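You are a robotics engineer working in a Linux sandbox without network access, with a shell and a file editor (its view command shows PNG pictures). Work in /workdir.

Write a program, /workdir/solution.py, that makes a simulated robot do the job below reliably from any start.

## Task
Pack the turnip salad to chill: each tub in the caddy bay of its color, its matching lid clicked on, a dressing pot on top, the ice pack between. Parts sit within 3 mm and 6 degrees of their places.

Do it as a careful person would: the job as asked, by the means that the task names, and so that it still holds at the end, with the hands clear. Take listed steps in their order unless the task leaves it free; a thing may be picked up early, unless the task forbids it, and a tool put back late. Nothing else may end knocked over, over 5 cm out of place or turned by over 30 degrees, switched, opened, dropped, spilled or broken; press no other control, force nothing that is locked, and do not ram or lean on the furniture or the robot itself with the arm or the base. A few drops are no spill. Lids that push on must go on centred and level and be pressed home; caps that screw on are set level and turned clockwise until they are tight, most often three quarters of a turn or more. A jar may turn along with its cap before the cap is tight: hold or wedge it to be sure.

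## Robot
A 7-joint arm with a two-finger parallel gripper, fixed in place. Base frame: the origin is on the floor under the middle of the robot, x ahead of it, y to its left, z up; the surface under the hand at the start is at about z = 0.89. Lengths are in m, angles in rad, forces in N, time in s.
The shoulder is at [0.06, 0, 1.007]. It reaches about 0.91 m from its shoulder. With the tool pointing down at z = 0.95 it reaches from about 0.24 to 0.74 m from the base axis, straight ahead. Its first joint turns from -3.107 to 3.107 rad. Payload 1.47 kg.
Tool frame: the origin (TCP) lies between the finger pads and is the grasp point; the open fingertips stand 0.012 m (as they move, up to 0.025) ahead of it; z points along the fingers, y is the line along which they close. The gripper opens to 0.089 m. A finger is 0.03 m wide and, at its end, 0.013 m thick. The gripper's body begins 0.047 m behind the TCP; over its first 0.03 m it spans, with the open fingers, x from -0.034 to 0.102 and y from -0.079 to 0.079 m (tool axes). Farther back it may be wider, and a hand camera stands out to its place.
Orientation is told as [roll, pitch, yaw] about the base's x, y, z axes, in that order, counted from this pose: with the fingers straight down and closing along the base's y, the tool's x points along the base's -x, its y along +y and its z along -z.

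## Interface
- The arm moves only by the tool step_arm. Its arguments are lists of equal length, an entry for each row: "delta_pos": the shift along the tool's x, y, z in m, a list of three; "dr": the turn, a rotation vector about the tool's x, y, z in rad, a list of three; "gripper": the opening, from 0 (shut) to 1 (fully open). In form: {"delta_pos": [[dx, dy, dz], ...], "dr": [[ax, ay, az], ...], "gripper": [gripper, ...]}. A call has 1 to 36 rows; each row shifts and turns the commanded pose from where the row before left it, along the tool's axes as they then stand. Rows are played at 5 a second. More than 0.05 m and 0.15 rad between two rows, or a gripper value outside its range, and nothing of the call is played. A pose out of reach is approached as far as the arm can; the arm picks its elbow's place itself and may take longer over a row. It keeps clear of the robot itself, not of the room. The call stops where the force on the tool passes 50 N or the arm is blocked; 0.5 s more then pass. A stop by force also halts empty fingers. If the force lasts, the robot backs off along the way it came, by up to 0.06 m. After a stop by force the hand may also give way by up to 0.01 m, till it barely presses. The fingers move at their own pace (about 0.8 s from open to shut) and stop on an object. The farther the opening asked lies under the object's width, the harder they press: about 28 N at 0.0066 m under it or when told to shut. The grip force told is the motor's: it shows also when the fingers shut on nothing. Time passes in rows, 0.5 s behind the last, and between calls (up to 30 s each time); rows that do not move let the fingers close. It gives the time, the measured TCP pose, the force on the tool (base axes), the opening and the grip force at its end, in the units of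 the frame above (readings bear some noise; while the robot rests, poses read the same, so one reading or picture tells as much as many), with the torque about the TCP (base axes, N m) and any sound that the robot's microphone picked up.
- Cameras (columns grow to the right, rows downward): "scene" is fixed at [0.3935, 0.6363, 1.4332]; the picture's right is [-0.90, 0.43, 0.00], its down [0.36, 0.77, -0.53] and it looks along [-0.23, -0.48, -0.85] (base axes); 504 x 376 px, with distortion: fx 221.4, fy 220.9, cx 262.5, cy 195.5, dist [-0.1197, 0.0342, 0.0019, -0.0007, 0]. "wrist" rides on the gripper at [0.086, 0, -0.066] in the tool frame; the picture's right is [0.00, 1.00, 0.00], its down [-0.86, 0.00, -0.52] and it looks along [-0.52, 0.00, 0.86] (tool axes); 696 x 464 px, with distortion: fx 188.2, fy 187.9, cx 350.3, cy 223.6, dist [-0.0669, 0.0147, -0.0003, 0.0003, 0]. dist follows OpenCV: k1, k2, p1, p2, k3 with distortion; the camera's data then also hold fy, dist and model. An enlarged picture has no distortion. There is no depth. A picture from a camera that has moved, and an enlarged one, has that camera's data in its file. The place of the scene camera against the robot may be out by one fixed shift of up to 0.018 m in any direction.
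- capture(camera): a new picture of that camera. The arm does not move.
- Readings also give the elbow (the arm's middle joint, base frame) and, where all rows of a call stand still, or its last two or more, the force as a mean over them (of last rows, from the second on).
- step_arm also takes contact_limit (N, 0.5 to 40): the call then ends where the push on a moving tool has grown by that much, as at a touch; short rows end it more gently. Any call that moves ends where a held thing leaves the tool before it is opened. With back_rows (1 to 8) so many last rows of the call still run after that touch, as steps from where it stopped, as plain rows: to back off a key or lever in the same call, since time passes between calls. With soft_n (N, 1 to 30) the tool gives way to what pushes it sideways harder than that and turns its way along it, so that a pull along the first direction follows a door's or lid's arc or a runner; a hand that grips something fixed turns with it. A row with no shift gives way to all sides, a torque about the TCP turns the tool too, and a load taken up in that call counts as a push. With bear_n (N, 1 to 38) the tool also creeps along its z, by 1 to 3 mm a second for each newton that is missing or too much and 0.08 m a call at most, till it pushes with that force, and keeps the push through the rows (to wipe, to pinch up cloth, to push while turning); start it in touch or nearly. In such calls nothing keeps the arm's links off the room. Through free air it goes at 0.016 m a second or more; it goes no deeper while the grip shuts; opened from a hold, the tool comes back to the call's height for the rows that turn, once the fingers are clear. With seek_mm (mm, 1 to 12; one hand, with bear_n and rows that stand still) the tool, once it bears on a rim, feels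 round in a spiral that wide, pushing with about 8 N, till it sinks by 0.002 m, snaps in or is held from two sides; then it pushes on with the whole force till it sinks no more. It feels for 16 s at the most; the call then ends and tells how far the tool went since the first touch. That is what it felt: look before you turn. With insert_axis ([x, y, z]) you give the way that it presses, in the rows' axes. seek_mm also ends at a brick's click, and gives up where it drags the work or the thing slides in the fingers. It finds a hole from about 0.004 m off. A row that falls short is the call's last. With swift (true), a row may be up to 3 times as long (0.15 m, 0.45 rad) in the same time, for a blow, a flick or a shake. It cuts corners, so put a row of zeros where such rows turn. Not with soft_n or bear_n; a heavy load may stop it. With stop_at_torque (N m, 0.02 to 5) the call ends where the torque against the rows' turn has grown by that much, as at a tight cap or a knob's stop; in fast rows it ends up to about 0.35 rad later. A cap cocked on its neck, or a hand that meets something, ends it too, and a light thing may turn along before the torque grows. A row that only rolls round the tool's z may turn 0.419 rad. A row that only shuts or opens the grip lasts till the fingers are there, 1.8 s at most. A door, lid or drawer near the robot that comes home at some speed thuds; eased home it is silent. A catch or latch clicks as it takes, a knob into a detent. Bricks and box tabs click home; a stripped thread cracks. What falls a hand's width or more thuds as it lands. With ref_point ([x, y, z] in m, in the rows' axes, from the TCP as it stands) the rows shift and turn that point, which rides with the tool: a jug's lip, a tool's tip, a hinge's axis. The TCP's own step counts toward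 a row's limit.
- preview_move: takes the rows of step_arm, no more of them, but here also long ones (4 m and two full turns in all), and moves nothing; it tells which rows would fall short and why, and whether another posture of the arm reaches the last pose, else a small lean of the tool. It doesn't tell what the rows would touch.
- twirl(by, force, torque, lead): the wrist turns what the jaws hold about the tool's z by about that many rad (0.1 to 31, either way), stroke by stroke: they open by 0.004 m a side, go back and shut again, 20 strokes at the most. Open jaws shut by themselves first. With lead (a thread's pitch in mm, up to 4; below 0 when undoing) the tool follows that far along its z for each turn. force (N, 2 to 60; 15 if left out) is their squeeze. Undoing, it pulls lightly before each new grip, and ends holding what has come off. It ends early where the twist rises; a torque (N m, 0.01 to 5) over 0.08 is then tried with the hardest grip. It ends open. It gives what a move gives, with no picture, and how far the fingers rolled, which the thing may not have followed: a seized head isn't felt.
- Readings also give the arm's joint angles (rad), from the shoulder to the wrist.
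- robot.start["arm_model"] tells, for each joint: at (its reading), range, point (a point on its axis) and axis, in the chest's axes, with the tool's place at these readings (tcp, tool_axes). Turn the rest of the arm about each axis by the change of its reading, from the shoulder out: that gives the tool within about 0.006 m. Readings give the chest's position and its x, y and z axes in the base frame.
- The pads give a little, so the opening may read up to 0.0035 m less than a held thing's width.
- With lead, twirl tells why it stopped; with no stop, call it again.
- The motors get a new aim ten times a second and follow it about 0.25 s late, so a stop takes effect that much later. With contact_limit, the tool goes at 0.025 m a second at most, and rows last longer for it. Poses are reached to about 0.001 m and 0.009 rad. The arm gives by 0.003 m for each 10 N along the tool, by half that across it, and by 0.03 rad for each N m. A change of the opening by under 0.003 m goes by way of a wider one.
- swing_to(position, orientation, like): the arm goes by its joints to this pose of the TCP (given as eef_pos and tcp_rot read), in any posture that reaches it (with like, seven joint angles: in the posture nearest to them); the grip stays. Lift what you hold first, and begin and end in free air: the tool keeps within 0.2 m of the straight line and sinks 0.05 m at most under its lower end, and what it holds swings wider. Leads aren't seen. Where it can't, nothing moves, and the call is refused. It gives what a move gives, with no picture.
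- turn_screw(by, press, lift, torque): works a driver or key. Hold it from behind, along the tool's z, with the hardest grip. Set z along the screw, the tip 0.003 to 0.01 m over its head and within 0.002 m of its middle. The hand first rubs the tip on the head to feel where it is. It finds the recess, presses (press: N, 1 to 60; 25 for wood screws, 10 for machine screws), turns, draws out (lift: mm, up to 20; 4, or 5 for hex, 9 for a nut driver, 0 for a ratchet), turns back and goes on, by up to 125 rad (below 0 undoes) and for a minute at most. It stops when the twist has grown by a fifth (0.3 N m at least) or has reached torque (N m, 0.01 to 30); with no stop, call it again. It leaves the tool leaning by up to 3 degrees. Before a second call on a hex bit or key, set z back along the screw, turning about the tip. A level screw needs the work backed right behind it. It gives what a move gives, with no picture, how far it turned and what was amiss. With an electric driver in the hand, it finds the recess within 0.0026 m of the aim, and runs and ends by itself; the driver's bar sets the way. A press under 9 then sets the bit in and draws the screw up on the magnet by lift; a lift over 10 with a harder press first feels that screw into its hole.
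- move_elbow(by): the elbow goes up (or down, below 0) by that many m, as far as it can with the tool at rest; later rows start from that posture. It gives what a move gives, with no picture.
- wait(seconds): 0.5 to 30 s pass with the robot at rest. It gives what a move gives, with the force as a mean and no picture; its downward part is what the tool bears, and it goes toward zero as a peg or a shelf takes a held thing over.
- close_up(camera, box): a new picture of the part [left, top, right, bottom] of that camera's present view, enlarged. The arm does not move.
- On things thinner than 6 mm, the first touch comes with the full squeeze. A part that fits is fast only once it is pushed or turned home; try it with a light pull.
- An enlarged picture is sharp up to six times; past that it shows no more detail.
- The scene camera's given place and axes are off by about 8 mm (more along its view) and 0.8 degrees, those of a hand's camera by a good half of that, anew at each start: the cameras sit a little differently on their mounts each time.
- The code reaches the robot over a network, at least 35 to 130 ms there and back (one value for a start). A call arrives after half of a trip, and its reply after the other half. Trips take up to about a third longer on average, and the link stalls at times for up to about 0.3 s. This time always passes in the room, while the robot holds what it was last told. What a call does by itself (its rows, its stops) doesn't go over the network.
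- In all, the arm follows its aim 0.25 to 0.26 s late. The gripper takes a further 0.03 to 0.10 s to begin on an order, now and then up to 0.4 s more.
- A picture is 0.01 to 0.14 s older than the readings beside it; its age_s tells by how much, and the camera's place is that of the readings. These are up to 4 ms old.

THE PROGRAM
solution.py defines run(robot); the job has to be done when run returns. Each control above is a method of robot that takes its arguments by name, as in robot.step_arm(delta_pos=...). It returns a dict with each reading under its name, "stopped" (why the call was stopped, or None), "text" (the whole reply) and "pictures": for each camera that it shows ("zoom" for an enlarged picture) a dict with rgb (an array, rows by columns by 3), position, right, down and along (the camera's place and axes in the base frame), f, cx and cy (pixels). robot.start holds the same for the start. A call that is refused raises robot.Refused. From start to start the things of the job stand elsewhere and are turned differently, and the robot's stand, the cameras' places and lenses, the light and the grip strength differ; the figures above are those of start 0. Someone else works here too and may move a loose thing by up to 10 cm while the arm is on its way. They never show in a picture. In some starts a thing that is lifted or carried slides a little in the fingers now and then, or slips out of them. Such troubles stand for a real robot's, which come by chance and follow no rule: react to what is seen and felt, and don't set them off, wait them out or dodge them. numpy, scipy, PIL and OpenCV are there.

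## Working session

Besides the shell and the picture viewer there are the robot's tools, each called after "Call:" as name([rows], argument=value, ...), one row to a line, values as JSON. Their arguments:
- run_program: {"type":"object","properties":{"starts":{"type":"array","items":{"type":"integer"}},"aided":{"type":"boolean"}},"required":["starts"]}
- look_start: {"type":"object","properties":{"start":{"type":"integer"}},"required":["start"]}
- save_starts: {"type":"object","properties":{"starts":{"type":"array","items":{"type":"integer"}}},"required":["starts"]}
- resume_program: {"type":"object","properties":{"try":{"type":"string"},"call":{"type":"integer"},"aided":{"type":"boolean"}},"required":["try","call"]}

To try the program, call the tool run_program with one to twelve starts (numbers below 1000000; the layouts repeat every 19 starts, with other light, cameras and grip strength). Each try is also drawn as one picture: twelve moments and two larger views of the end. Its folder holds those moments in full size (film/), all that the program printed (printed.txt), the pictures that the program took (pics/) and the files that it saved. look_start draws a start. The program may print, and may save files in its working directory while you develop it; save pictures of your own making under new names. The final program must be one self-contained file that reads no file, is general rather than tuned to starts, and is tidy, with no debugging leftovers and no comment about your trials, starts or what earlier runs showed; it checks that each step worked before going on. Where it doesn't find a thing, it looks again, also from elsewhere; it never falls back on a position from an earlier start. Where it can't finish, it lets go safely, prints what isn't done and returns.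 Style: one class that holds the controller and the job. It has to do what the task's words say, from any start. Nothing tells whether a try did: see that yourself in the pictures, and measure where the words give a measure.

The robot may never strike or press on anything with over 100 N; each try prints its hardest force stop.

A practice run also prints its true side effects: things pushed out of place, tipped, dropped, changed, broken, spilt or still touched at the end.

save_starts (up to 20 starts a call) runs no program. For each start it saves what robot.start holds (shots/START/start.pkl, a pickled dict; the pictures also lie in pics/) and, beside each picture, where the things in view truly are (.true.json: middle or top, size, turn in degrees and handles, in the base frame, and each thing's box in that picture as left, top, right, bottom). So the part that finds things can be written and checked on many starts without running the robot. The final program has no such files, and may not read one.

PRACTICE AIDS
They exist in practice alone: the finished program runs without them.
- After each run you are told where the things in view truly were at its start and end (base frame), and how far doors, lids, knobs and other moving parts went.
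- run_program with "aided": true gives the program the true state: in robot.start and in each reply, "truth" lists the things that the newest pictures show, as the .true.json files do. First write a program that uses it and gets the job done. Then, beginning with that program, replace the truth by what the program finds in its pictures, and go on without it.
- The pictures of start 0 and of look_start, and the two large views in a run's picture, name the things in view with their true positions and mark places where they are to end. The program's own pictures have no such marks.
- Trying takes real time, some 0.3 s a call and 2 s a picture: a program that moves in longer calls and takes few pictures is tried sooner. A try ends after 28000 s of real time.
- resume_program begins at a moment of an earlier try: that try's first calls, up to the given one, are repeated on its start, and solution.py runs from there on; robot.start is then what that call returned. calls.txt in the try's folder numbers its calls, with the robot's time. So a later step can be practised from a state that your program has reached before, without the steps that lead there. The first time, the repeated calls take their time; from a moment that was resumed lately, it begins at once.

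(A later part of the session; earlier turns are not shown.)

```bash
        """Measures the part from straight above, and searches for it if it is not where it was."""
        if part.pose is not None and self.look_at(part, like):
            return
        last = [] if part.pose is None else [part.pose[:2, 3]]
        for centre in itertools.chain(last, self.lookouts(self.caddy)):
            if self.discover(self.overlook(centre), part, centre, 0.26) and self.look_at(part, like):
                return
        part.pose = None
        raise RuntimeError(f"the {part.name} is nowhere to be seen")

    # ------------------------------------------------------------ getting to know the counter

    def find_caddy(self):
        """Finds the four bays with the hand camera, starting where the scene camera shows them."""
        scene = self.robot.start["pictures"]["scene"]
        view = make_view(scene, camera_pose(scene))
        hints = [guess[:2, 3] for colour in COLOURS
                 for score, guess in spot(view, "bay", colour, self.tool[:2, 3], 0.6, self.counter + BAY_FLOOR, 1)
                 if score > 0.6]
        first = np.median(hints, axis=0) if hints else self.tool[:2, 3]
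        for centre in itertools.chain([first], self.lookouts(first)):
            view = self.overlook(centre)
            seen = [bay for bay in self.bays.values() if self.discover(view, bay, centre, 0.26)]
            if 0 < len(seen) < 4:
                centre = np.mean([bay.pose[:2, 3] for bay in seen], axis=0)
                view = self.overlook(centre)
                seen = [bay for bay in self.bays.values() if self.discover(view, bay, centre, 0.2)]
            if len(seen) == 4:
                self.caddy = np.mean([bay.pose[:3, 3] for bay in seen], axis=0)
                if all(np.linalg.norm(bay.pose[:3, 3] - self.caddy) < 0.1 for bay in seen):
                    return
        raise RuntimeError("the caddy is nowhere to be seen")

    def calibrate(self):
        """Solves the camera's mount and the counter's height from views of the bays from several sides."""
        bays = list(self.bays.values())
        out = self.caddy - self.shoulder
        sights = []
        for turn, pitch, height in ((0, 0.5, 0.2), (1.6, 0.0, 0.22), (0, -0.1, 0.2), (-1.6, 0.0, 0.22), (-1.6, 0.5, 0.2)):
            like = pose(yaw=np.arctan2(out[1], out[0]) + np.pi + turn, pitch=pitch) @ DOWN
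            self.travel(self.viewpoint(self.caddy, height, like))
            view = self.picture(np.vstack([apply(bay.pose, skin("bay")) for bay in bays]))
            for index, bay in enumerate(bays):
                result = fit(self.screen(view, bay), "bay", bay.colour, bay.pose, (0.01, 0.01, 0.005, 0.02, 0.02, 0.1), 0.012)
                if result.score > 0.6:
                    edges = find_edges(view, "bay", bay.colour, result.pose, 0.001)
                    sights.append((index, view.tool, edges.points[edges.found], unapply(view.camera, edges.met[edges.found]),
                                   edges.across[edges.found] @ view.camera[:3, :3]))
        if len(sights) < 14:
            raise RuntimeError("the bays did not show well enough to calibrate the camera")

        def places(x):
            return [nudged(bay.pose, (x[7 + 3 * i], x[8 + 3 * i], x[6] + self.counter + BAY_FLOOR - bay.pose[2, 3], 0, 0, x[9 + 3 * i]))
                    for i, bay in enumerate(bays)]

        def errors(x):
            mount, poses = nudged(self.mount, x[:6]), places(x)
            rows = [np.sum((unapply(tool @ mount, apply(poses[i], points)) - met) * across, axis=1) / 0.0003
                    for i, tool, points, met, across in sights]
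            return np.concatenate(rows + [x[:7] / (0.005, 0.005, 0.005, 0.01, 0.01, 0.01, 0.0005)])

        for bay in bays:
            bay.pose = pose(bay.pose[:3, 3], yaw_of(bay.pose))
        solution = least_squares(errors, np.zeros(19), loss="soft_l1", x_scale=0.001)
        self.calib = (solution.x, np.median(np.abs(solution.fun)) * 0.3, len(sights))
        if np.median(np.abs(solution.fun)) > 1.2:
            raise RuntimeError("the views of the bays do not agree")
        for bay, place in zip(bays, places(solution.x)):
            bay.pose = place
        self.mount = nudged(self.mount, solution.x[:6])
        self.counter += solution.x[6]

    def survey(self):
        """Looks over the counter till every loose part has been seen."""
        for centre in self.lookouts(self.caddy):
            view = self.overlook(centre)
            for part in self.loose:
                if part.pose is None:
                    self.discover(view, part, centre, 0.28)
            if all(part.pose is not None for part in self.loose):
                return

    # ------------------------------------------------------------ picking and placing

    def pick(self, part):
        width, wide, _ = JAWS[part.kind]
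        self.opening = wide
        self.locate(part, None if part.pose is None else part.pose @ self.plan(part))
        grasp = self.plan(part)
        hover = part.pose @ grasp
        lift = -self.headroom(apply(hover, hand_skin(0.0)), 0.013)
        self.travel(raised(hover, max(lift, 0.02)))
        before = part.pose
        if not self.update(self.picture_of(part.kind, part.pose), part) or apart(before, part.pose) > 0.003:
            raise RuntimeError(f"the {part.name} has moved")
        part.pose = before
        target = part.pose @ grasp
        if not self.glide(raised(target, 0.003), contact_limit=4):
            self.shift((0, 0, 0.03))
            raise RuntimeError(f"the fingers met something on their way round the {part.name}")
        self.trim(target, 0.0008)
        self.jaws(0)
        if abs(self.reply["width"] - width) > 0.004:
            self.jaws(wide)
            self.shift((0, 0, 0.03))
            raise RuntimeError(f"the fingers did not close on the {part.name}")
        self.held, self.grip = part, np.linalg.inv(self.tool) @ part.pose
        self.grip[1, 3] = 0

    def check_grip(self):
        """Measures how the held part lies in the fingers now."""
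        part = self.held
        view = self.screen(self.picture_of(part.kind, self.tool @ self.grip, 0.015), part)
        best = None
        for slide, sink, turn in sorted(itertools.product((0, -0.007, 0.007), (0, 0.006), (0, -0.15, 0.15)), key=np.count_nonzero):
            guess = nudged(self.tool, (slide, 0, sink, 0, turn, 0)) @ self.grip
            result = fit(view, part.kind, part.colour, guess, (0.005, 0.005, 0.005, 0.05, 0.05, 0.05), 0.004)
            if best is None or result.score > best.score:
                best = result
            if best.score > 0.75:
                break
        if best.score < 0.5:
            raise RuntimeError(f"the {part.name} can't be made out in the fingers")
        self.grip = np.linalg.inv(self.tool) @ best.pose

    def drop_pose(self, part):
        """The tool pose that puts the held part on its seat with the least turning."""
        seat, grasp = self.seat(part), np.linalg.inv(self.grip)
        turns = yaw_of(self.tool @ self.grip) - yaw_of(seat) + np.arange(12) * np.pi / 6 if part.kind == "pot" else (0, np.pi)
        poses = sorted((seat @ pose(yaw=turn) @ grasp for turn in turns), key=lambda p: abs(self.twist(p) - self.twist(self.tool)))
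        for margin in (0.002, 0.0):
            for drop in poses:
                if (self.reachable(raised(drop, ENTRY[part.kind] + 0.015))
                        and self.headroom(apply(drop, hand_skin(JAWS[part.kind][2])), margin, [part, part.base]) > 0):
                    return drop
        raise RuntimeError(f"found no free way to set the {part.name} down")

    def locate_seat(self, part):
        like = self.drop_pose(part)
        if part.base:
            self.locate(part.base, like)

    def place(self, part):
        self.locate_seat(part)
        for _ in range(3):
            self.travel(raised(self.drop_pose(part), ENTRY[part.kind] + 0.015))
            self.check_grip()
            drop = self.drop_pose(part)
            if self.lower(part, drop):
                break
            self.shift((0, 0, ENTRY[part.kind] + 0.015))
            self.locate_seat(part)
        else:
            raise RuntimeError(f"the {part.name} does not go into its place")
        self.let_go()

    def lower(self, part, drop):
        """Lowers the held part onto its seat; tells whether it got there."""
        entry = raised(drop, ENTRY[part.kind] + 0.002)
        if not self.glide(entry, contact_limit=3):
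            return False
        self.trim(entry, 0.0005)
        if part.kind == "tub":
            near = raised(drop, 0.004)
            if not self.shift(near[:3, 3] - self.tool[:3, 3], contact_limit=3):
                return False
            self.trim(near, 0.0005)
        self.shift((0, 0, drop[2, 3] - 0.003 - self.tool[2, 3]), contact_limit=3)
        gap = self.tool[2, 3] - drop[2, 3]
        self.gap = gap
        if part.kind == "lid":
            return gap < 0.004 and self.press()
        return gap < 0.002

    def press(self):
        """Presses the held lid down till it is heard to click; tells whether it did."""
        clicked, depth = "snap" in self.reply["text"], 0.0
        while not clicked and self.reply["wrist_force"][2] < 30 and depth < 0.02:
            depth += 0.002
            self.shift((0, 0, -0.002))
            clicked = "snap" in self.reply["text"]
        self.shift((0, 0, max(0.0, self.reply["wrist_force"][2] - 1) * 0.0003))
        return clicked

    def let_go(self):
        part, self.held = self.held, None
        part.pose = self.tool @ self.grip
        self.jaws(JAWS[part.kind][2])
        self.shift((0, 0, 0.005 - self.headroom(apply(self.tool, hand_skin(0.0)), 0.013)))

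    def seated(self, part):
        seat = self.seat(part)
        turned = 0 if part.kind == "pot" else abs(wrap(yaw_of(part.pose) - yaw_of(seat), np.pi))
        return apart(part.pose, seat) < 0.0025 and abs(part.pose[2, 3] - seat[2, 3]) < 0.002 and max(turned, tilt_of(part.pose)) < 0.06

    def pack(self, part):
        for _ in range(4):
            try:
                if part.kind == "ice":
                    for lid in self.lids.values():
                        self.locate(lid)
                if self.held is None:
                    self.pick(part)
                self.place(part)
                self.locate(part)
                if self.seated(part):
                    part.packed = True
                    print(f"packed the {part.name}")
                    return
                print(f"the {part.name} does not sit in its place")
            except RuntimeError as trouble:
                print(trouble)
        raise RuntimeError(f"gave up on the {part.name}")

    def run(self):
        try:
            self.find_caddy()
            self.calibrate()
            self.survey()
            for part in self.loose:
                self.pack(part)
        except RuntimeError as trouble:
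            print(trouble)
        self.shift((0, 0, 0.05))


def run(robot):
    SaladPacker(robot).run()
E
cat > src/dev.py <<'E'


import pickle, time, traceback
class Dev(SaladPacker):
    SAVE=True; VERB=False; STOP=None
    def __init__(self, robot):
        self.n=0; self.T={}; self.calls=0; self.pots_t=[]
        super().__init__(robot)
    def read(self, reply):
        super().read(reply); self.calls+=1
        self.truth(reply)
        extra=[l for l in reply['text'].split('\n') if l.split(':')[0] not in ('time','eef_pos','tcp_rot','wrist_force','ft_torque','width','grasp_force','joint angles','elbow',"joints allow a turn about the tool's z of",'chest position','chest axes','mean force') and 'changed by as much' not in l]
        if extra or self.VERB: print(f"   [{self.calls-1} t{reply['time']}]",reply['eef_pos'],reply['wrist_force'],reply['width'],extra)
    def truth(self,reply):
        t=reply.get('truth')
        if t:
            self.pots_t=[x for x in t if x['name']=='dressing pot'] or self.pots_t
            for x in t: self.T[x['name']]=x
    def true_err(self,part,P):
        if not self.T or P is None: return ''
        h={'tub':0.026,'lid':0.0103,'pot':0.019,'ice':0.043,'bay':0}[part.kind]; c=apply(P,np.array([0,0,h]))
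        if part.kind=='pot':
            if not self.pots_t: return ''
            t=min(self.pots_t,key=lambda x:np.linalg.norm(c-x['centre']))
        else: t=self.T.get({'tub':part.colour+' salad tub','lid':part.colour+' tub lid','ice':'ice pack','bay':'stoneware caddy'}[part.kind])
        if t is None: return ''
        tc=np.array(t['centre'])
        if part.kind=='bay':
            a,b=dict(zip(COLOURS,[(-1,1),(1,1),(-1,-1),(1,-1)]))[part.colour]; tc=apply(pose(tc,np.radians(t['yaw'])),np.array([a*.0545,b*.058,-0.006]))
        return f"err {np.round((c-tc)*1000,1)} yaw {0 if part.kind=='pot' else np.degrees(wrap(yaw_of(P)-np.radians(t['yaw']),np.pi)):.1f} truetilt {t.get('tilt')}"
    def picture(self, points):
        orig=self.robot.close_up; me=self
        class R:
            def close_up(s,**k):
                r=orig(**k); me.truth(r); me.calls+=1; return r
        rb=self.robot; self.robot=R()
        try: view=super().picture(points)
        finally: self.robot=rb
        view.n=self.n; self.n+=1
        if self.SAVE:
            d=dict(vars(view)); d['rgb']=cv2.imencode('.jpg',view.rgb.astype(np.uint8),[1,97,cv2.IMWRITE_JPEG_SAMPLING_FACTOR,cv2.IMWRITE_JPEG_SAMPLING_FACTOR_444])[1]
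            d.update(parts={p.name:(p.kind,p.colour,p.pose,p.packed) for p in self.parts},held=self.held and self.held.name,grip=self.grip,counter=self.counter,mount=self.mount,
                     reply={k:v for k,v in self.reply.items() if k!='pictures'},T=dict(self.T),pots_t=self.pots_t,why=[f.name for f in traceback.extract_stack()[-6:-1]],call=self.calls-1)
            pickle.dump(d,open(f'p{view.n:03d}.pkl','wb'))
        return view
    def measure(self, view, part, guess):
        r=super().measure(view,part,guess); self.lastm=r; return r
    def update(self, view, part):
        ok=super().update(view,part); r=self.lastm
        print(f'  p{view.n} update {part.name} {ok} sc {r.score:.2f} sp {r.spread*1000:.2f} z {r.pose[2,3]:.4f} tilt {np.degrees(tilt_of(r.pose)):.1f}',self.true_err(part,r.pose)); return ok
    def discover(self, view, part, centre, radius):
        ok=super().discover(view,part,centre,radius)
        if ok: print(f'  p{view.n} discover {part.name} {np.round(part.pose[:3,3],3)}',self.true_err(part,part.pose))
        return ok
    def calibrate(self):
        super().calibrate(); print('  calib',np.round(self.calib[0][:7]*1000,2),self.calib[1:])
    def check_grip(self):
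        g=self.grip
        try: super().check_grip()
        finally:
            d=self.grip@np.linalg.inv(g)
            print(f'  p{self.n-1} grip {self.held.name} d',np.round((self.grip[:3,3]-g[:3,3])*1000,1),np.round(np.degrees(Rotation.from_matrix(d[:3,:3]).as_rotvec()),1),'pitch',np.round(tool_angles(self.tool)[1],2),self.true_err(self.held,self.tool@self.grip))
    def lower(self,part,drop):
        self.gap=np.nan
        ok=super().lower(part,drop); print(f'  lower {ok} gap {self.gap*1000:.1f} off',np.round((self.tool[:3,3]-drop[:3,3])*1000,1),'j',self.reply['joint angles']); return ok
    def seated(self,part):
        ok=super().seated(part); print(f'  seated {ok}',np.round(unapply(self.seat(part),part.pose[:3,3])*1000,1),f"t {self.reply['time']} cpu {time.process_time():.0f}"); return ok
def run(robot):
    Dev(robot).run()
E
cat > build.sh <<'E'
#!/bin/bash
cd /workdir
if [ "$1" = final ]; then cat src/a_model.py src/b_hand.py src/c_job.py > solution.py
else cat src/a_model.py src/b_hand.py src/c_job.py src/dev.py $@ > solution.py; fi
python3 -c "import ast;ast.parse(open('solution.py').read())"
E
chmod +x build.sh; ./build.sh; python3 t_spot.py scene | head -12
```

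```text
 0 r:106!6! y:7!55! g:96!6! b:7!6!5! |T r:32!   y:10!6!2! g:2     b:2!    |L r:3!22  y:3!2!2 g:2!2!2! b:4!3!2 m:6!5!5! w:88775!5! 5.9
 1 r:5!5!5 y:85!5  g:107!6 b:54!4! |T r:      y:9!7!3 g:      b:      |L r:732!  y:632!  g:733!  b:1043! m:86!5! w:88885!5! 5.0
 2 r:965!  y:95!5  g:106!6! b:106!6 |T r:722!  y:96!3! g:922!  b:73!2! |L r:83!3  y:22!   g:933!  b:1043! m:665!  w:88886!5! 4.7
 3 r:106!5! y:86!5  g:96!5! b:95!5! |T r:2     y:3!3   g:      b:      |L r:43!2! y:      g:2!    b:2!2!2! m:65!5! w:88885!5! 4.9
 4 r:65!5! y:95!5  g:106!6 b:95!5  |T r:42    y:6!42! g:42    b:2     |L r:5!3!3! y:      g:4!3!2! b:5!33! m:5!5!5 w:88875!5! 4.5
 5 r:1066  y:95!5  g:106!6 b:95!5! |T r:62    y:72!   g:82!2  b:3     |L r:1043! y:2!    g:1043! b:42!2  m:5!54! w:77775!5! 5.8
 6 r:95!5  y:855!  g:106!5 b:955!  |T r:      y:6!3   g:      b:2!    |L r:53!3  y:      g:22!2  b:222!  m:55!5  w:88885!4! 4.8
 7 r:85!5! y:955!  g:97!6! b:85!5! |T r:3     y:9!3!2! g:      b:3     |L r:42!2  y:522!  g:33!2  b:43!2! m:866!  w:88885!5! 3.9
 8 r:106!6 y:864!  g:107!6! b:96!5! |T r:8     y:922!  g:92!2  b:7     |L r:43!3! y:2!    g:22!2  b:2!2!2 m:5!55! w:99884!4! 4.9
 9 r:5!4!4! y:33!3! g:1066! b:1055! |T r:32!   y:7!62! g:2     b:322!  |L r:73!2  y:2!    g:53!2  b:53!2  m:6!55! w:88875!5! 4.6
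10 r:105!5! y:6!44! g:106!5! b:8!6!6 |T r:2     y:42!   g:62!   b:2     |L r:4!3!2! y:      g:2!2!  b:2!2!2! m:6!55! w:87775!5! 4.0
11 r:106!6 y:1066! g:106!6! b:106!6! |T r:52!2  y:8!73! g:82    b:522!  |L r:63!3! y:2!2!2 g:63!2  b:633!  m:5!55! w:88885!5! 3.6
```

Call:
run_program(starts=[0], aided=true)

```text
start 0: the program crashed; ended at 5 s after 2 calls; force stops 0; side effects: none; picture: runs/007_start0/film.png
truly, at the start (base frame, m): stoneware caddy middle [0.364, 0.283, 0.905], turned -48.0 degrees; red salad tub middle [0.129, 0.442, 0.92], turned -44.0 degrees; dressing pot middle [0.18, 0.354, 0.913], turned -46.0 degrees; yellow salad tub middle [0.103, 0.6, 0.92], turned -45.0 degrees; dressing pot middle [0.214, 0.387, 0.913], turned -46.0 degrees; green salad tub middle [0.194, 0.506, 0.92], turned -46.0 degrees; dressing pot middle [0.247, 0.419, 0.913], turned -46.0 degrees; blue salad tub middle [0.037, 0.535, 0.92], turned -47.0 degrees; dressing pot middle [0.281, 0.452, 0.913], turned -46.0 degrees; ice pack middle [0.511, 0.137, 0.937], turned 49.0 degrees; red tub lid middle [0.718, 0.02, 0.904], turned -42.0 degrees; yellow tub lid middle [0.657, -0.051, 0.904], turned -41.0 degrees; green tub lid middle [0.555, 0.037, 0.904], turned -40.0 degrees; blue tub lid middle [0.616, 0.108, 0.904], turned -39.0 degrees; tub tray middle [0.138, 0.497, 0.896], turned -46.0 degrees; salad bowl lid middle [0.405, 0.616, 0.9], turned 155.0 degrees
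truly, at the end (base frame, m): stoneware caddy middle [0.364, 0.283, 0.905], turned -48.0 degrees; red salad tub middle [0.129, 0.442, 0.92], turned -44.0 degrees; dressing pot middle [0.18, 0.354, 0.913], turned -46.0 degrees; yellow salad tub middle [0.103, 0.6, 0.92], turned -45.0 degrees; dressing pot middle [0.214, 0.387, 0.913], turned -46.0 degrees; green salad tub middle [0.194, 0.506, 0.92], turned -46.0 degrees; dressing pot middle [0.247, 0.419, 0.913], turned -46.0 degrees; blue salad tub middle [0.037, 0.535, 0.92], turned -47.0 degrees; dressing pot middle [0.281, 0.452, 0.913], turned -46.0 degrees; ice pack middle [0.511, 0.137, 0.937], turned 49.0 degrees; red tub lid middle [0.718, 0.02, 0.904], turned -42.0 degrees; yellow tub lid middle [0.657, -0.051, 0.904], turned -41.0 degrees; green tub lid middle [0.555, 0.037, 0.904], turned -40.0 degrees; blue tub lid middle [0.616, 0.108, 0.904], turned -39.0 degrees; sponge middle [0.658, 0.247, 0.906]; lid tray middle [0.613, 0.049, 0.896], turned -41.0 degrees
Traceback (most recent call last):
  File "solution.py", line 1024, in run
    Dev(robot).run()
    ~~~~~~~~~~~~~~^^
  File "solution.py", line 944, in run
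    self.find_caddy()
    ~~~~~~~~~~~~~~~^^
  File "solution.py", line 749, in find_caddy
    view = self.overlook(centre)
  File "solution.py", line 711, in overlook
    return self.picture(point + 0.21 * loop(1, 1, 1, 0, 0.2)[0])
           ~~~~~~~~~~~~^^^^^^^^^^^^^^^^^^^^^^^^^^^^^^^^^^^^^^^^^
  File "solution.py", line 999, in picture
    pickle.dump(d,open(f'p{view.n:03d}.pkl','wb'))
    ~~~~~~~~~~~^^^^^^^^^^^^^^^^^^^^^^^^^^^^^^^^^^^
_pickle.PicklingError: Can't pickle <class '<run_path>.Prism'>: import of module '<run_path>' failed
```

```bash
cd /workdir; ls; cat build.sh; wc -l src/*; cat src/a_model.py
```

```text
ba.py
ba2.py
build.sh
cat.py
chk.py
chk2.py
devlib.py
explore1.py
explore2.py
explore3.py
geo.py
geofit.py
mont.py
pics
reach.py
runs
sheet.py
shots
solution.py
src
start0
t_spot.py
tab.py
v
#!/bin/bash
cd /workdir
if [ "$1" = final ]; then cat src/a_model.py src/b_hand.py src/c_job.py > solution.py
else cat src/a_model.py src/b_hand.py src/c_job.py src/dev.py $@ > solution.py; fi
python3 -c "import ast;ast.parse(open('solution.py').read())"
  340 src/a_model.py
   62 src/b_hand.py
  553 src/c_job.py
   69 src/dev.py
 1024 total
"""Packs the salad caddy: tubs into their bays, lids on, dressing pots on top, ice pack between.

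Every part is found with the hand camera (colour templates, then a fit of its outline), and the
camera's mount is calibrated on the caddy's bays first. Lengths are in m, poses are 4x4 matrices,
and a part's origin is the middle of its foot.
"""
import itertools
from collections import namedtuple
from functools import lru_cache
from types import SimpleNamespace

import cv2
import numpy as np
from scipy.ndimage import gaussian_filter1d
from scipy.optimize import least_squares
from scipy.spatial.transform import Rotation

# A prism with a rounded-rectangle section: half length, half width, corner radius, z range.
Prism = namedtuple("Prism", "a b r low high")
# An outline that is a colour edge while the view leans (outward / upward) between lo and hi.
# side is 1 where the part's colour lies inside of it, -1 where it lies outside.
Outline = namedtuple("Outline", "a b r z side lo hi")

INF = np.inf
COLOURS = ("red", "yellow", "green", "blue")
COUNTER = 0.89       # rough height of the counter; the calibration measures it
TRAY_FLOOR = 0.004   # above the counter
BAY_FLOOR = 0.0092   # above the counter
LID_SEAT = 0.044     # foot of a clicked lid above the foot of its tub
LID_DECK = 0.0106    # flat top of a lid above its foot

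SOLIDS = {
    "bay": [Prism(0.0545, 0.0335, 0.016, -BAY_FLOOR, 0.022)],
    "tub": [Prism(0.05, 0.028, 0.012, 0, 0.052)],
    "lid": [Prism(0.053, 0.031, 0.015, 0, LID_DECK), Prism(0.0195, 0.0195, 0.0195, LID_DECK, 0.0207)],
    "pot": [Prism(0.0155, 0.0155, 0.0155, 0, 0.038)],
    "ice": [Prism(0.08, 0.011, 0.004, 0, 0.086)],
}
OUTLINES = {
    "bay": [Outline(0.0468, 0.0248, 0.0102, 0, 1, -INF, 0.22)],
    "tub": [Outline(0.05, 0.028, 0.0124, 0.051, 1, -INF, 0.05),
            Outline(0.0475, 0.0255, 0.011, 0.001, 1, 0.15, INF)],
    "lid": [Outline(0.0529, 0.031, 0.0151, 0.0098, 1, -INF, 0.02),
            Outline(0.041, 0.019, 0.0032, LID_DECK, -1, -INF, INF),
            Outline(0.0529, 0.031, 0.0151, 0.0003, 1, 0.1, INF)],
    "pot": [Outline(0.0154, 0.0154, 0.0154, 0.0374, 1, -INF, INF),
            Outline(0.0155, 0.0155, 0.0155, 0.029, 1, 0.4, INF),
            Outline(0.014, 0.014, 0.014, 0.001, 1, 0.5, INF)],
    "ice": [Outline(0.0797, 0.0108, 0.004, 0.0835, 1, -INF, 0.02),
            Outline(0.0797, 0.0108, 0.004, 0.0025, 1, 0.05, INF)],
}
# Hue range (degrees), least saturation, and a linear RGB mix that is high for each colour.
PAINTS = {
    "red": ((-25, 15), 0.27, (1.0, -1.6, 0.6)),
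    "yellow": ((39, 68), 0.52, (-0.4, 1.4, -1.0)),
    "green": ((72, 148), 0.20, (-0.7, 1.0, -0.3)),
    "blue": ((198, 255), 0.17, (-0.5, -0.5, 1.0)),
    "mint": ((140, 194), 0.08, (-1.0, 0.6, 0.4)),
    "salad": ((16, 52), 0.30, None),
}


# ---------------------------------------------------------------- geometry

def pose(position=(0, 0, 0), yaw=0.0, pitch=0.0, roll=0.0):
    matrix = np.eye(4)
    matrix[:3, :3] = Rotation.from_euler("xyz", [roll, pitch, yaw]).as_matrix()
    matrix[:3, 3] = position
    return matrix


def nudged(matrix, step):
    """The pose shifted by step[:3] and turned by step[3:], both in its own axes."""
    change = np.eye(4)
    change[:3, :3] = Rotation.from_rotvec(step[3:]).as_matrix()
    change[:3, 3] = step[:3]
    return matrix @ change


def raised(matrix, height):
    return pose((0, 0, height)) @ matrix


def apply(matrix, points):
    return points @ matrix[:3, :3].T + matrix[:3, 3]


def unapply(matrix, points):
    return (points - matrix[:3, 3]) @ matrix[:3, :3]


def yaw_of(matrix):
    return np.arctan2(matrix[1, 0], matrix[0, 0])


def tilt_of(matrix):
    return np.arccos(np.clip(matrix[2, 2], -1, 1))


def apart(first, second):
    """Horizontal distance of two poses."""
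    return np.linalg.norm(first[:2, 3] - second[:2, 3])


def wrap(angle, period=2 * np.pi):
    return (angle + period / 2) % period - period / 2


def unit(vectors):
    return vectors / np.linalg.norm(vectors, axis=-1, keepdims=True)


def outside(shape, x, y):
    """Signed distance from the rounded rectangle of a prism or outline."""
    dx, dy = np.abs(x) - shape.a + shape.r, np.abs(y) - shape.b + shape.r
    return np.hypot(np.maximum(dx, 0), np.maximum(dy, 0)) + np.minimum(np.maximum(dx, dy), 0) - shape.r


def clearance(prism, points):
    """Signed distance of points (in the prism's frame) from the prism."""
    z = points[..., 2]
    return np.maximum(outside(prism, points[..., 0], points[..., 1]), np.maximum(prism.low - z, z - prism.high))


@lru_cache(maxsize=None)
def loop(a, b, r, z, spacing):
    """Points round a rounded rectangle, with their outward normals."""
    def spread(length):
        count = int(np.ceil(length / spacing))
        return (np.arange(count) + 0.5) / max(count, 1) * 2 - 1

    rows = []
    for sign in (1, -1):
        rows += [(t * (a - r), sign * b, z, 0, sign, 0) for t in spread(2 * (a - r))]
        rows += [(sign * a, t * (b - r), z, sign, 0, 0) for t in spread(2 * (b - r))]
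    for sx, sy in itertools.product((1, -1), repeat=2):
        for t in (spread(np.pi / 2 * r) + 1) * np.pi / 4:
            nx, ny = sx * np.cos(t), sy * np.sin(t)
            rows.append((sx * (a - r) + r * nx, sy * (b - r) + r * ny, z, nx, ny, 0))
    rows = np.array(rows, float)
    return rows[:, :3], rows[:, 3:]


def skin(kind):
    """Points on the upper and lower edges of a part."""
    return np.vstack([loop(p.a, p.b, p.r, z, 0.012)[0] for p in SOLIDS[kind] for z in (p.low, p.high)])


# ---------------------------------------------------------------- pictures

def camera_pose(picture):
    matrix = pose(picture["position"])
    axes = np.stack([picture["right"], picture["down"], picture["along"]], axis=1)
    matrix[:3, :3] = Rotation.from_matrix(axes).as_matrix()
    return matrix


def make_view(picture, camera):
    return SimpleNamespace(
        rgb=np.asarray(picture["rgb"], np.float32), camera=camera, blockers=[],
        focal=np.array([picture["f"], picture.get("fy", picture["f"])]),
        centre=np.array([picture["cx"], picture["cy"]]), dist=picture.get("dist", np.zeros(5)))


def project(view, points):
    """Pixels of points in the base frame; far outside the picture for those behind the camera."""
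    local = unapply(view.camera, points)
    depth = np.maximum(local[..., 2], 1e-4)
    x, y = local[..., 0] / depth, local[..., 1] / depth
    r2 = np.minimum(x * x + y * y, 25)
    k1, k2, p1, p2, k3 = view.dist
    radial = 1 + r2 * (k1 + r2 * (k2 + r2 * k3))
    u = x * radial + 2 * p1 * x * y + p2 * (r2 + 2 * x * x)
    v = y * radial + 2 * p2 * x * y + p1 * (r2 + 2 * y * y)
    return np.where(r2[..., None] < 25, np.stack([u, v], axis=-1) * view.focal + view.centre, -1e4)


def sample(view, points):
    """Colours at a two-dimensional array of points; black outside the picture."""
    return cv2.remap(view.rgb, project(view, points).astype(np.float32), None, cv2.INTER_LINEAR)


def in_sight(view, points, own=()):
    """Which points lie in the picture and behind none of the view's blockers or of own prisms."""
    pixels = project(view, points)
    height, width = view.rgb.shape[:2]
    seen = np.all((pixels > 4) & (pixels < [width - 5, height - 5]), axis=1)
    share = np.linspace(0.12, 1, 40)[:, None, None] ** 2
    rays = points + share * (view.camera[:3, 3] - points)
    for place, prism in itertools.chain(view.blockers, own):
        seen &= clearance(prism, unapply(place, rays)).min(axis=0) > 0.001
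    return seen


def ramp(value, low, high):
    return np.clip((value - low) / (high - low), 0, 1)


def painted(rgb, colour):
    """How well each pixel has the colour, from 0 to 1."""
    hue, saturation, value = cv2.split(cv2.cvtColor(rgb, cv2.COLOR_RGB2HSV))
    if colour == "white":
        return ramp(-saturation, -0.36, -0.24) * ramp(value, 70, 120)
    (low, high), least, _ = PAINTS[colour]
    off = np.abs(wrap(hue - (low + high) / 2, 360)) - (high - low) / 2
    return ramp(-off, -3, 3) * ramp(saturation, least - 0.06, least + 0.06) * ramp(value, 15, 35)


def spot(view, kind, colour, centre, radius, foot, most=3):
    """Rough poses, with scores and the best first, of parts that stand at this height near centre."""
    cell = 0.001 if kind == "pot" else 0.002
    edge = OUTLINES[kind][0]
    border = int((np.hypot(edge.a, edge.b) + 0.01) / cell)
    steps = np.arange(-int(radius / cell) - border, int(radius / cell) + border + 1) * cell
    x, y = np.meshgrid(centre[0] + steps, centre[1] + steps)
    rgb = sample(view, np.stack([x, y, np.full_like(x, foot + edge.z)], axis=-1))
    paint = painted(rgb, colour).astype(np.float32)
    side = int(2 * edge.a / cell) if kind != "pot" else int(edge.a / cell)
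    likely = cv2.blur(paint, (side, side)) > {"tub": 0.04, "pot": 0.7}.get(kind, 0.08)
    stride = 1 if kind == "pot" else 2
    rows, columns = np.nonzero(likely[border:-border:stride, border:-border:stride])
    at = (rows * stride + border) * len(steps) + columns * stride + border
    if not len(at):
        return []

    def values(image, points, yaw=0.0):
        offsets = np.rint(apply(pose(yaw=yaw), points) / cell).astype(int)
        return image.ravel()[at[:, None] + offsets[:, 1] * len(steps) + offsets[:, 0]]

    def band(inset, spacing=0.008):
        return loop(edge.a - inset, edge.b - inset, max(edge.r - inset, 0.001), 0, spacing)[0]

    yaws = np.arange(0, np.pi, np.pi / 24)
    if kind == "pot":
        yaws = np.zeros(1)
        grey = cv2.GaussianBlur(rgb[..., 2], (0, 0), 0.8)
        gx, gy = cv2.Sobel(grey, -1, 1, 0) / 8, cv2.Sobel(grey, -1, 0, 1) / 8
        size = np.hypot(gx, gy) + 3
        rim, outward = loop(edge.a, edge.b, edge.r, 0, 0.004)
        step = values(gx / size, rim) * outward[:, 0] + values(gy / size, rim) * outward[:, 1]
        even = values(paint * 3 / size, np.vstack([band(0.005), band(0.011)])).mean(axis=1)
        scores = [np.abs(step).mean(axis=1) * np.sqrt(even)]
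    elif kind == "tub":
        rim = cv2.dilate(paint, np.ones((3, 3)))
        salad = painted(rgb, "salad") * (1 - paint)
        scores = [values(rim, band(0.002), yaw).mean(axis=1) ** 2 * values(salad, band(0.016), yaw).mean(axis=1)
                  * (1 - 0.5 * values(paint, band(-0.006), yaw).mean(axis=1)) for yaw in yaws]
    elif kind == "lid":
        window = band(0.019)[np.abs(band(0.019)[:, 0]) > 0.024]
        clear = (1 - paint) * (1 - 0.5 * painted(rgb, "salad"))
        scores = [values(paint, band(0.006), yaw).mean(axis=1) ** 2 * values(clear, window, yaw).mean(axis=1)
                  * (1 - values(paint, band(-0.005), yaw).mean(axis=1)) for yaw in yaws]
    else:
        inside = np.vstack([band(0.004), band(0.8 * edge.b)])
        scores = [values(paint, inside, yaw).mean(axis=1) * (1 - values(paint, band(-0.005), yaw).mean(axis=1))
                  for yaw in yaws]
    best, best_yaw = np.max(scores, axis=0), yaws[np.argmax(scores, axis=0)]
    x, y = x.ravel()[at], y.ravel()[at]
    found = []
    while len(found) < most and best.max() > 0.15:
        i = best.argmax()
        found.append((best[i], pose((x[i], y[i], foot), best_yaw[i])))
        best[np.hypot(x - x[i], y - y[i]) < 0.025] = 0
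    return found


def find_edges(view, kind, colour, place, reach):
    """Looks for the part's colour edges within reach of where this pose puts them.

    Gives, for each outline point in sight: the point (part's frame), the direction across the line
    of sight in which it was sought, where the edge was met (base frame), and whether there was one.
    """
    eye = view.camera[:3, 3]
    own_points, normals, sides = [], [], []
    for edge in OUTLINES[kind]:
        points, outward = loop(edge.a, edge.b, edge.r, edge.z, 0.0015 if kind == "pot" else 0.0025)
        to_eye = unapply(place, eye) - points
        lean = np.sum(to_eye * outward, axis=1) / np.maximum(to_eye[:, 2], 1e-6)
        keep = (lean > edge.lo) & (lean < edge.hi)
        own_points.append(points[keep])
        normals.append(outward[keep] * edge.side)
    own_points, normals = np.vstack(own_points), np.vstack(normals) @ place[:3, :3].T
    points = apply(place, own_points)
    keep = in_sight(view, points, [(place, prism) for prism in SOLIDS[kind][1:]])
    own_points, normals, points = own_points[keep], normals[keep], points[keep]
    if len(points) < 12:
        return None
    along = np.cross(place[:3, 2], normals)
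    across = unit(np.cross(along, eye - points))
    across *= np.sign(np.sum(across * normals, axis=1, keepdims=True))
    pixel = np.median(unapply(view.camera, points)[:, 2]) / view.focal[0]
    blur = max(0.00025, 0.9 * pixel, reach / 12)
    step = blur / 2
    offsets = np.arange(-int(reach / step) - 8, int(reach / step) + 9) * step
    lines = points[:, None] + offsets[:, None] * across[:, None]
    profile = sum(sample(view, lines + shift * along[:, None]) for shift in (-0.0006, 0, 0.0006)) / 3
    slope = gaussian_filter1d(profile, 2, axis=1, order=1) * 5
    if colour == "white":
        strength = np.linalg.norm(slope, axis=-1)
        merit = np.minimum(strength, 15 + 0.2 * strength)
    else:
        strength = -slope @ PAINTS[colour][2]
        paint = painted(profile, colour)
        merit = strength * np.roll(paint, 6, axis=1) * (1 - 0.8 * np.roll(paint, -6, axis=1))
    peak = (strength >= np.roll(strength, 1, axis=1)) & (strength > np.roll(strength, -1, axis=1))
    merit = merit * peak * (np.abs(offsets) <= reach)
    rows = np.arange(len(points))
    at = np.clip((merit * np.exp(-(offsets / reach) ** 2)).argmax(axis=1), 1, len(offsets) - 2)
    before, middle, after = (strength[rows, at + k] for k in (-1, 0, 1))
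    fraction = np.clip(0.5 * (before - after) / np.minimum(before - 2 * middle + after, -1e-6), -0.5, 0.5)
    met = points + (offsets[at] + fraction * step)[:, None] * across
    return SimpleNamespace(points=own_points, across=across, met=met, found=merit[rows, at] > 6, pixel=pixel)


def misfit(edges, place):
    return np.sum((apply(place, edges.points) - edges.met) * edges.across, axis=1)


def fit(view, kind, colour, guess, doubt, reach=0.006):
    """Fits a part's pose to its edges. doubt is the spread of the guess along and about its own axes.

    Gives the pose, the share of the outline in sight that fits, and the horizontal uncertainty.
    """
    place, total = guess, np.zeros(6)
    prior = np.diag(1 / np.square(doubt))
    for width in (reach, 0.6 * reach, 0.002, 0.0012, 0.0012):
        edges = find_edges(view, kind, colour, place, width)
        if edges is None:
            return SimpleNamespace(pose=guess, score=0.0, spread=INF)
        for scale in (width / 2, width / 4, width / 6, width / 6):
            error = misfit(edges, place)
            across = edges.across @ place[:3, :3]
            jacobian = np.hstack([across, np.cross(edges.points, across)])
            weight = edges.found / (1 + (error / scale) ** 2) ** 2 / 0.0005 ** 2
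            information = jacobian.T @ (jacobian * weight[:, None]) + prior
            step = -np.linalg.solve(information, jacobian.T @ (weight * error) + prior @ total)
            place, total = nudged(place, step), total + step
    fits = edges.found & (np.abs(misfit(edges, place)) < max(0.0005, 0.7 * edges.pixel))
    spread = np.sqrt(np.linalg.eigvalsh(np.linalg.inv(information)[:2, :2]).max())
    return SimpleNamespace(pose=place, score=fits.mean(), spread=spread)
```

```bash
cd /workdir; cat src/b_hand.py; cat src/dev.py
```

```text
# ---------------------------------------------------------------- the hand and the arm

FULL_OPENING = 0.0888
DOWN = np.diag([-1.0, 1.0, -1.0, 1.0])   # the tool's axes at zero roll, pitch and yaw
WRIST_BACK, WRIST_ASIDE = 0.2468, 0.076  # from the TCP to the wrist's bend
STRETCH = 0.634                          # the farthest that bend is taken from the shoulder
TWIST = 2.5                              # the farthest the last joint is turned from its middle
# Per part: width between the pads, opening to come down with, opening to let go with.
JAWS = {"tub": (0.056, 0.072, 0.066), "lid": (0.038, 0.054, 0.047),
        "pot": (0.031, 0.045, 0.04), "ice": (0.022, 0.04, 0.031)}
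# Per part: how far above its seat it enters the bay, tub, ring or slot.
ENTRY = {"tub": 0.022, "lid": 0.009, "pot": 0.011, "ice": 0.022}


def fingertip(opening):
    """How far the fingertips stand ahead of the TCP; they swing on 55 mm links."""
    return np.sqrt(0.055 ** 2 - (opening / 2 - 0.0089) ** 2) - 0.03


def hand_boxes(opening):
    """The hand as (centre, prism) in the tool's frame; the camera's housing comes last."""
    tip = fingertip(opening)
    boxes = []
    for sign in (1, -1):
        boxes.append(((0, sign * (opening / 2 + 0.0065), 0), Prism(0.0155, 0.0065, 0.001, tip - 0.04, tip)))
        boxes.append(((0, sign * (opening / 2 + 0.019), 0), Prism(0.0155, 0.016, 0.001, tip - 0.08, tip - 0.04)))
    return boxes + [((0, 0, 0), Prism(0.036, 0.055, 0.01, -0.16, -0.047)),
                    ((-0.055, 0, 0), Prism(0.021, 0.03, 0.001, -0.16, -0.08)),
                    ((0.086, 0, 0), Prism(0.018, 0.022, 0.001, -0.09, -0.047))]


@lru_cache(maxsize=None)
def hand_skin(opening):
    return np.vstack([loop(p.a, p.b, p.r, z, 0.012)[0] + centre for centre, p in hand_boxes(opening)
                      for z in np.linspace(p.low, p.high, 4)])


def tool_angles(tool):
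    """Yaw, pitch and roll of a tool pose, as the robot counts them."""
    return Rotation.from_matrix((tool @ DOWN)[:3, :3]).as_euler("xyz")[::-1]


def grasps(kind):
    """Tool poses in the part's frame that hold it, each with its cost."""
    tip = fingertip(JAWS[kind][0])
    yaws = np.arange(0, 2 * np.pi, np.pi / 12 if kind in ("lid", "pot") else np.pi)
    for yaw, pitch in itertools.product(yaws, np.arange(-0.3, 0.71, 0.1)):
        lean = abs(pitch) + 1e-9
        if kind == "lid":
            # The pads' lower corners pass the ring's middle just above the deck.
            corner = min(0.015 * np.cos(lean), 0.003 / np.tan(lean))
            ahead = np.sign(pitch) * (corner - 0.015 * np.cos(lean))
            height = LID_DECK + 0.0012 + 0.015 * np.sin(lean)
        else:
            lowest, pinch = {"tub": (0.0265, 0.05), "pot": (0.016, 0.033), "ice": (0.06, 0.074)}[kind]
            height = lowest + 0.015 * np.sin(lean)
            ahead = -(pinch - height) * np.tan(pitch)
        tips = pose(yaw=yaw) @ pose((ahead, 0, height), pitch=pitch) @ DOWN
        askew = 0.3 * abs(wrap(yaw, np.pi)) if kind == "lid" else 0
        yield 4 * lean + (0.5 if pitch < -0.01 else 0) + askew, nudged(tips, (0, 0, -tip, 0, 0, 0))


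import pickle, time, traceback
class Dev(SaladPacker):
    SAVE=True; VERB=False; STOP=None
    def __init__(self, robot):
        self.n=0; self.T={}; self.calls=0; self.pots_t=[]
        super().__init__(robot)
    def read(self, reply):
        super().read(reply); self.calls+=1
        self.truth(reply)
        extra=[l for l in reply['text'].split('\n') if l.split(':')[0] not in ('time','eef_pos','tcp_rot','wrist_force','ft_torque','width','grasp_force','joint angles','elbow',"joints allow a turn about the tool's z of",'chest position','chest axes','mean force') and 'changed by as much' not in l]
        if extra or self.VERB: print(f"   [{self.calls-1} t{reply['time']}]",reply['eef_pos'],reply['wrist_force'],reply['width'],extra)
    def truth(self,reply):
        t=reply.get('truth')
        if t:
            self.pots_t=[x for x in t if x['name']=='dressing pot'] or self.pots_t
            for x in t: self.T[x['name']]=x
    def true_err(self,part,P):
        if not self.T or P is None: return ''
        h={'tub':0.026,'lid':0.0103,'pot':0.019,'ice':0.043,'bay':0}[part.kind]; c=apply(P,np.array([0,0,h]))
        if part.kind=='pot':
            if not self.pots_t: return ''
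            t=min(self.pots_t,key=lambda x:np.linalg.norm(c-x['centre']))
        else: t=self.T.get({'tub':part.colour+' salad tub','lid':part.colour+' tub lid','ice':'ice pack','bay':'stoneware caddy'}[part.kind])
        if t is None: return ''
        tc=np.array(t['centre'])
        if part.kind=='bay':
            a,b=dict(zip(COLOURS,[(-1,1),(1,1),(-1,-1),(1,-1)]))[part.colour]; tc=apply(pose(tc,np.radians(t['yaw'])),np.array([a*.0545,b*.058,-0.006]))
        return f"err {np.round((c-tc)*1000,1)} yaw {0 if part.kind=='pot' else np.degrees(wrap(yaw_of(P)-np.radians(t['yaw']),np.pi)):.1f} truetilt {t.get('tilt')}"
    def picture(self, points):
        orig=self.robot.close_up; me=self
        class R:
            def close_up(s,**k):
                r=orig(**k); me.truth(r); me.calls+=1; return r
        rb=self.robot; self.robot=R()
        try: view=super().picture(points)
        finally: self.robot=rb
        view.n=self.n; self.n+=1
        if self.SAVE:
            d=dict(vars(view)); d['rgb']=cv2.imencode('.jpg',view.rgb.astype(np.uint8),[1,97,cv2.IMWRITE_JPEG_SAMPLING_FACTOR,cv2.IMWRITE_JPEG_SAMPLING_FACTOR_444])[1]
            d.update(parts={p.name:(p.kind,p.colour,p.pose,p.packed) for p in self.parts},held=self.held and self.held.name,grip=self.grip,counter=self.counter,mount=self.mount,
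                     reply={k:v for k,v in self.reply.items() if k!='pictures'},T=dict(self.T),pots_t=self.pots_t,why=[f.name for f in traceback.extract_stack()[-6:-1]],call=self.calls-1)
            pickle.dump(d,open(f'p{view.n:03d}.pkl','wb'))
        return view
    def measure(self, view, part, guess):
        r=super().measure(view,part,guess); self.lastm=r; return r
    def update(self, view, part):
        ok=super().update(view,part); r=self.lastm
        print(f'  p{view.n} update {part.name} {ok} sc {r.score:.2f} sp {r.spread*1000:.2f} z {r.pose[2,3]:.4f} tilt {np.degrees(tilt_of(r.pose)):.1f}',self.true_err(part,r.pose)); return ok
    def discover(self, view, part, centre, radius):
        ok=super().discover(view,part,centre,radius)
        if ok: print(f'  p{view.n} discover {part.name} {np.round(part.pose[:3,3],3)}',self.true_err(part,part.pose))
        return ok
    def calibrate(self):
        super().calibrate(); print('  calib',np.round(self.calib[0][:7]*1000,2),self.calib[1:])
    def check_grip(self):
        g=self.grip
        try: super().check_grip()
        finally:
            d=self.grip@np.linalg.inv(g)
            print(f'  p{self.n-1} grip {self.held.name} d',np.round((self.grip[:3,3]-g[:3,3])*1000,1),np.round(np.degrees(Rotation.from_matrix(d[:3,:3]).as_rotvec()),1),'pitch',np.round(tool_angles(self.tool)[1],2),self.true_err(self.held,self.tool@self.grip))
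    def lower(self,part,drop):
        self.gap=np.nan
        ok=super().lower(part,drop); print(f'  lower {ok} gap {self.gap*1000:.1f} off',np.round((self.tool[:3,3]-drop[:3,3])*1000,1),'j',self.reply['joint angles']); return ok
    def seated(self,part):
        ok=super().seated(part); print(f'  seated {ok}',np.round(unapply(self.seat(part),part.pose[:3,3])*1000,1),f"t {self.reply['time']} cpu {time.process_time():.0f}"); return ok
def run(robot):
    Dev(robot).run()
```

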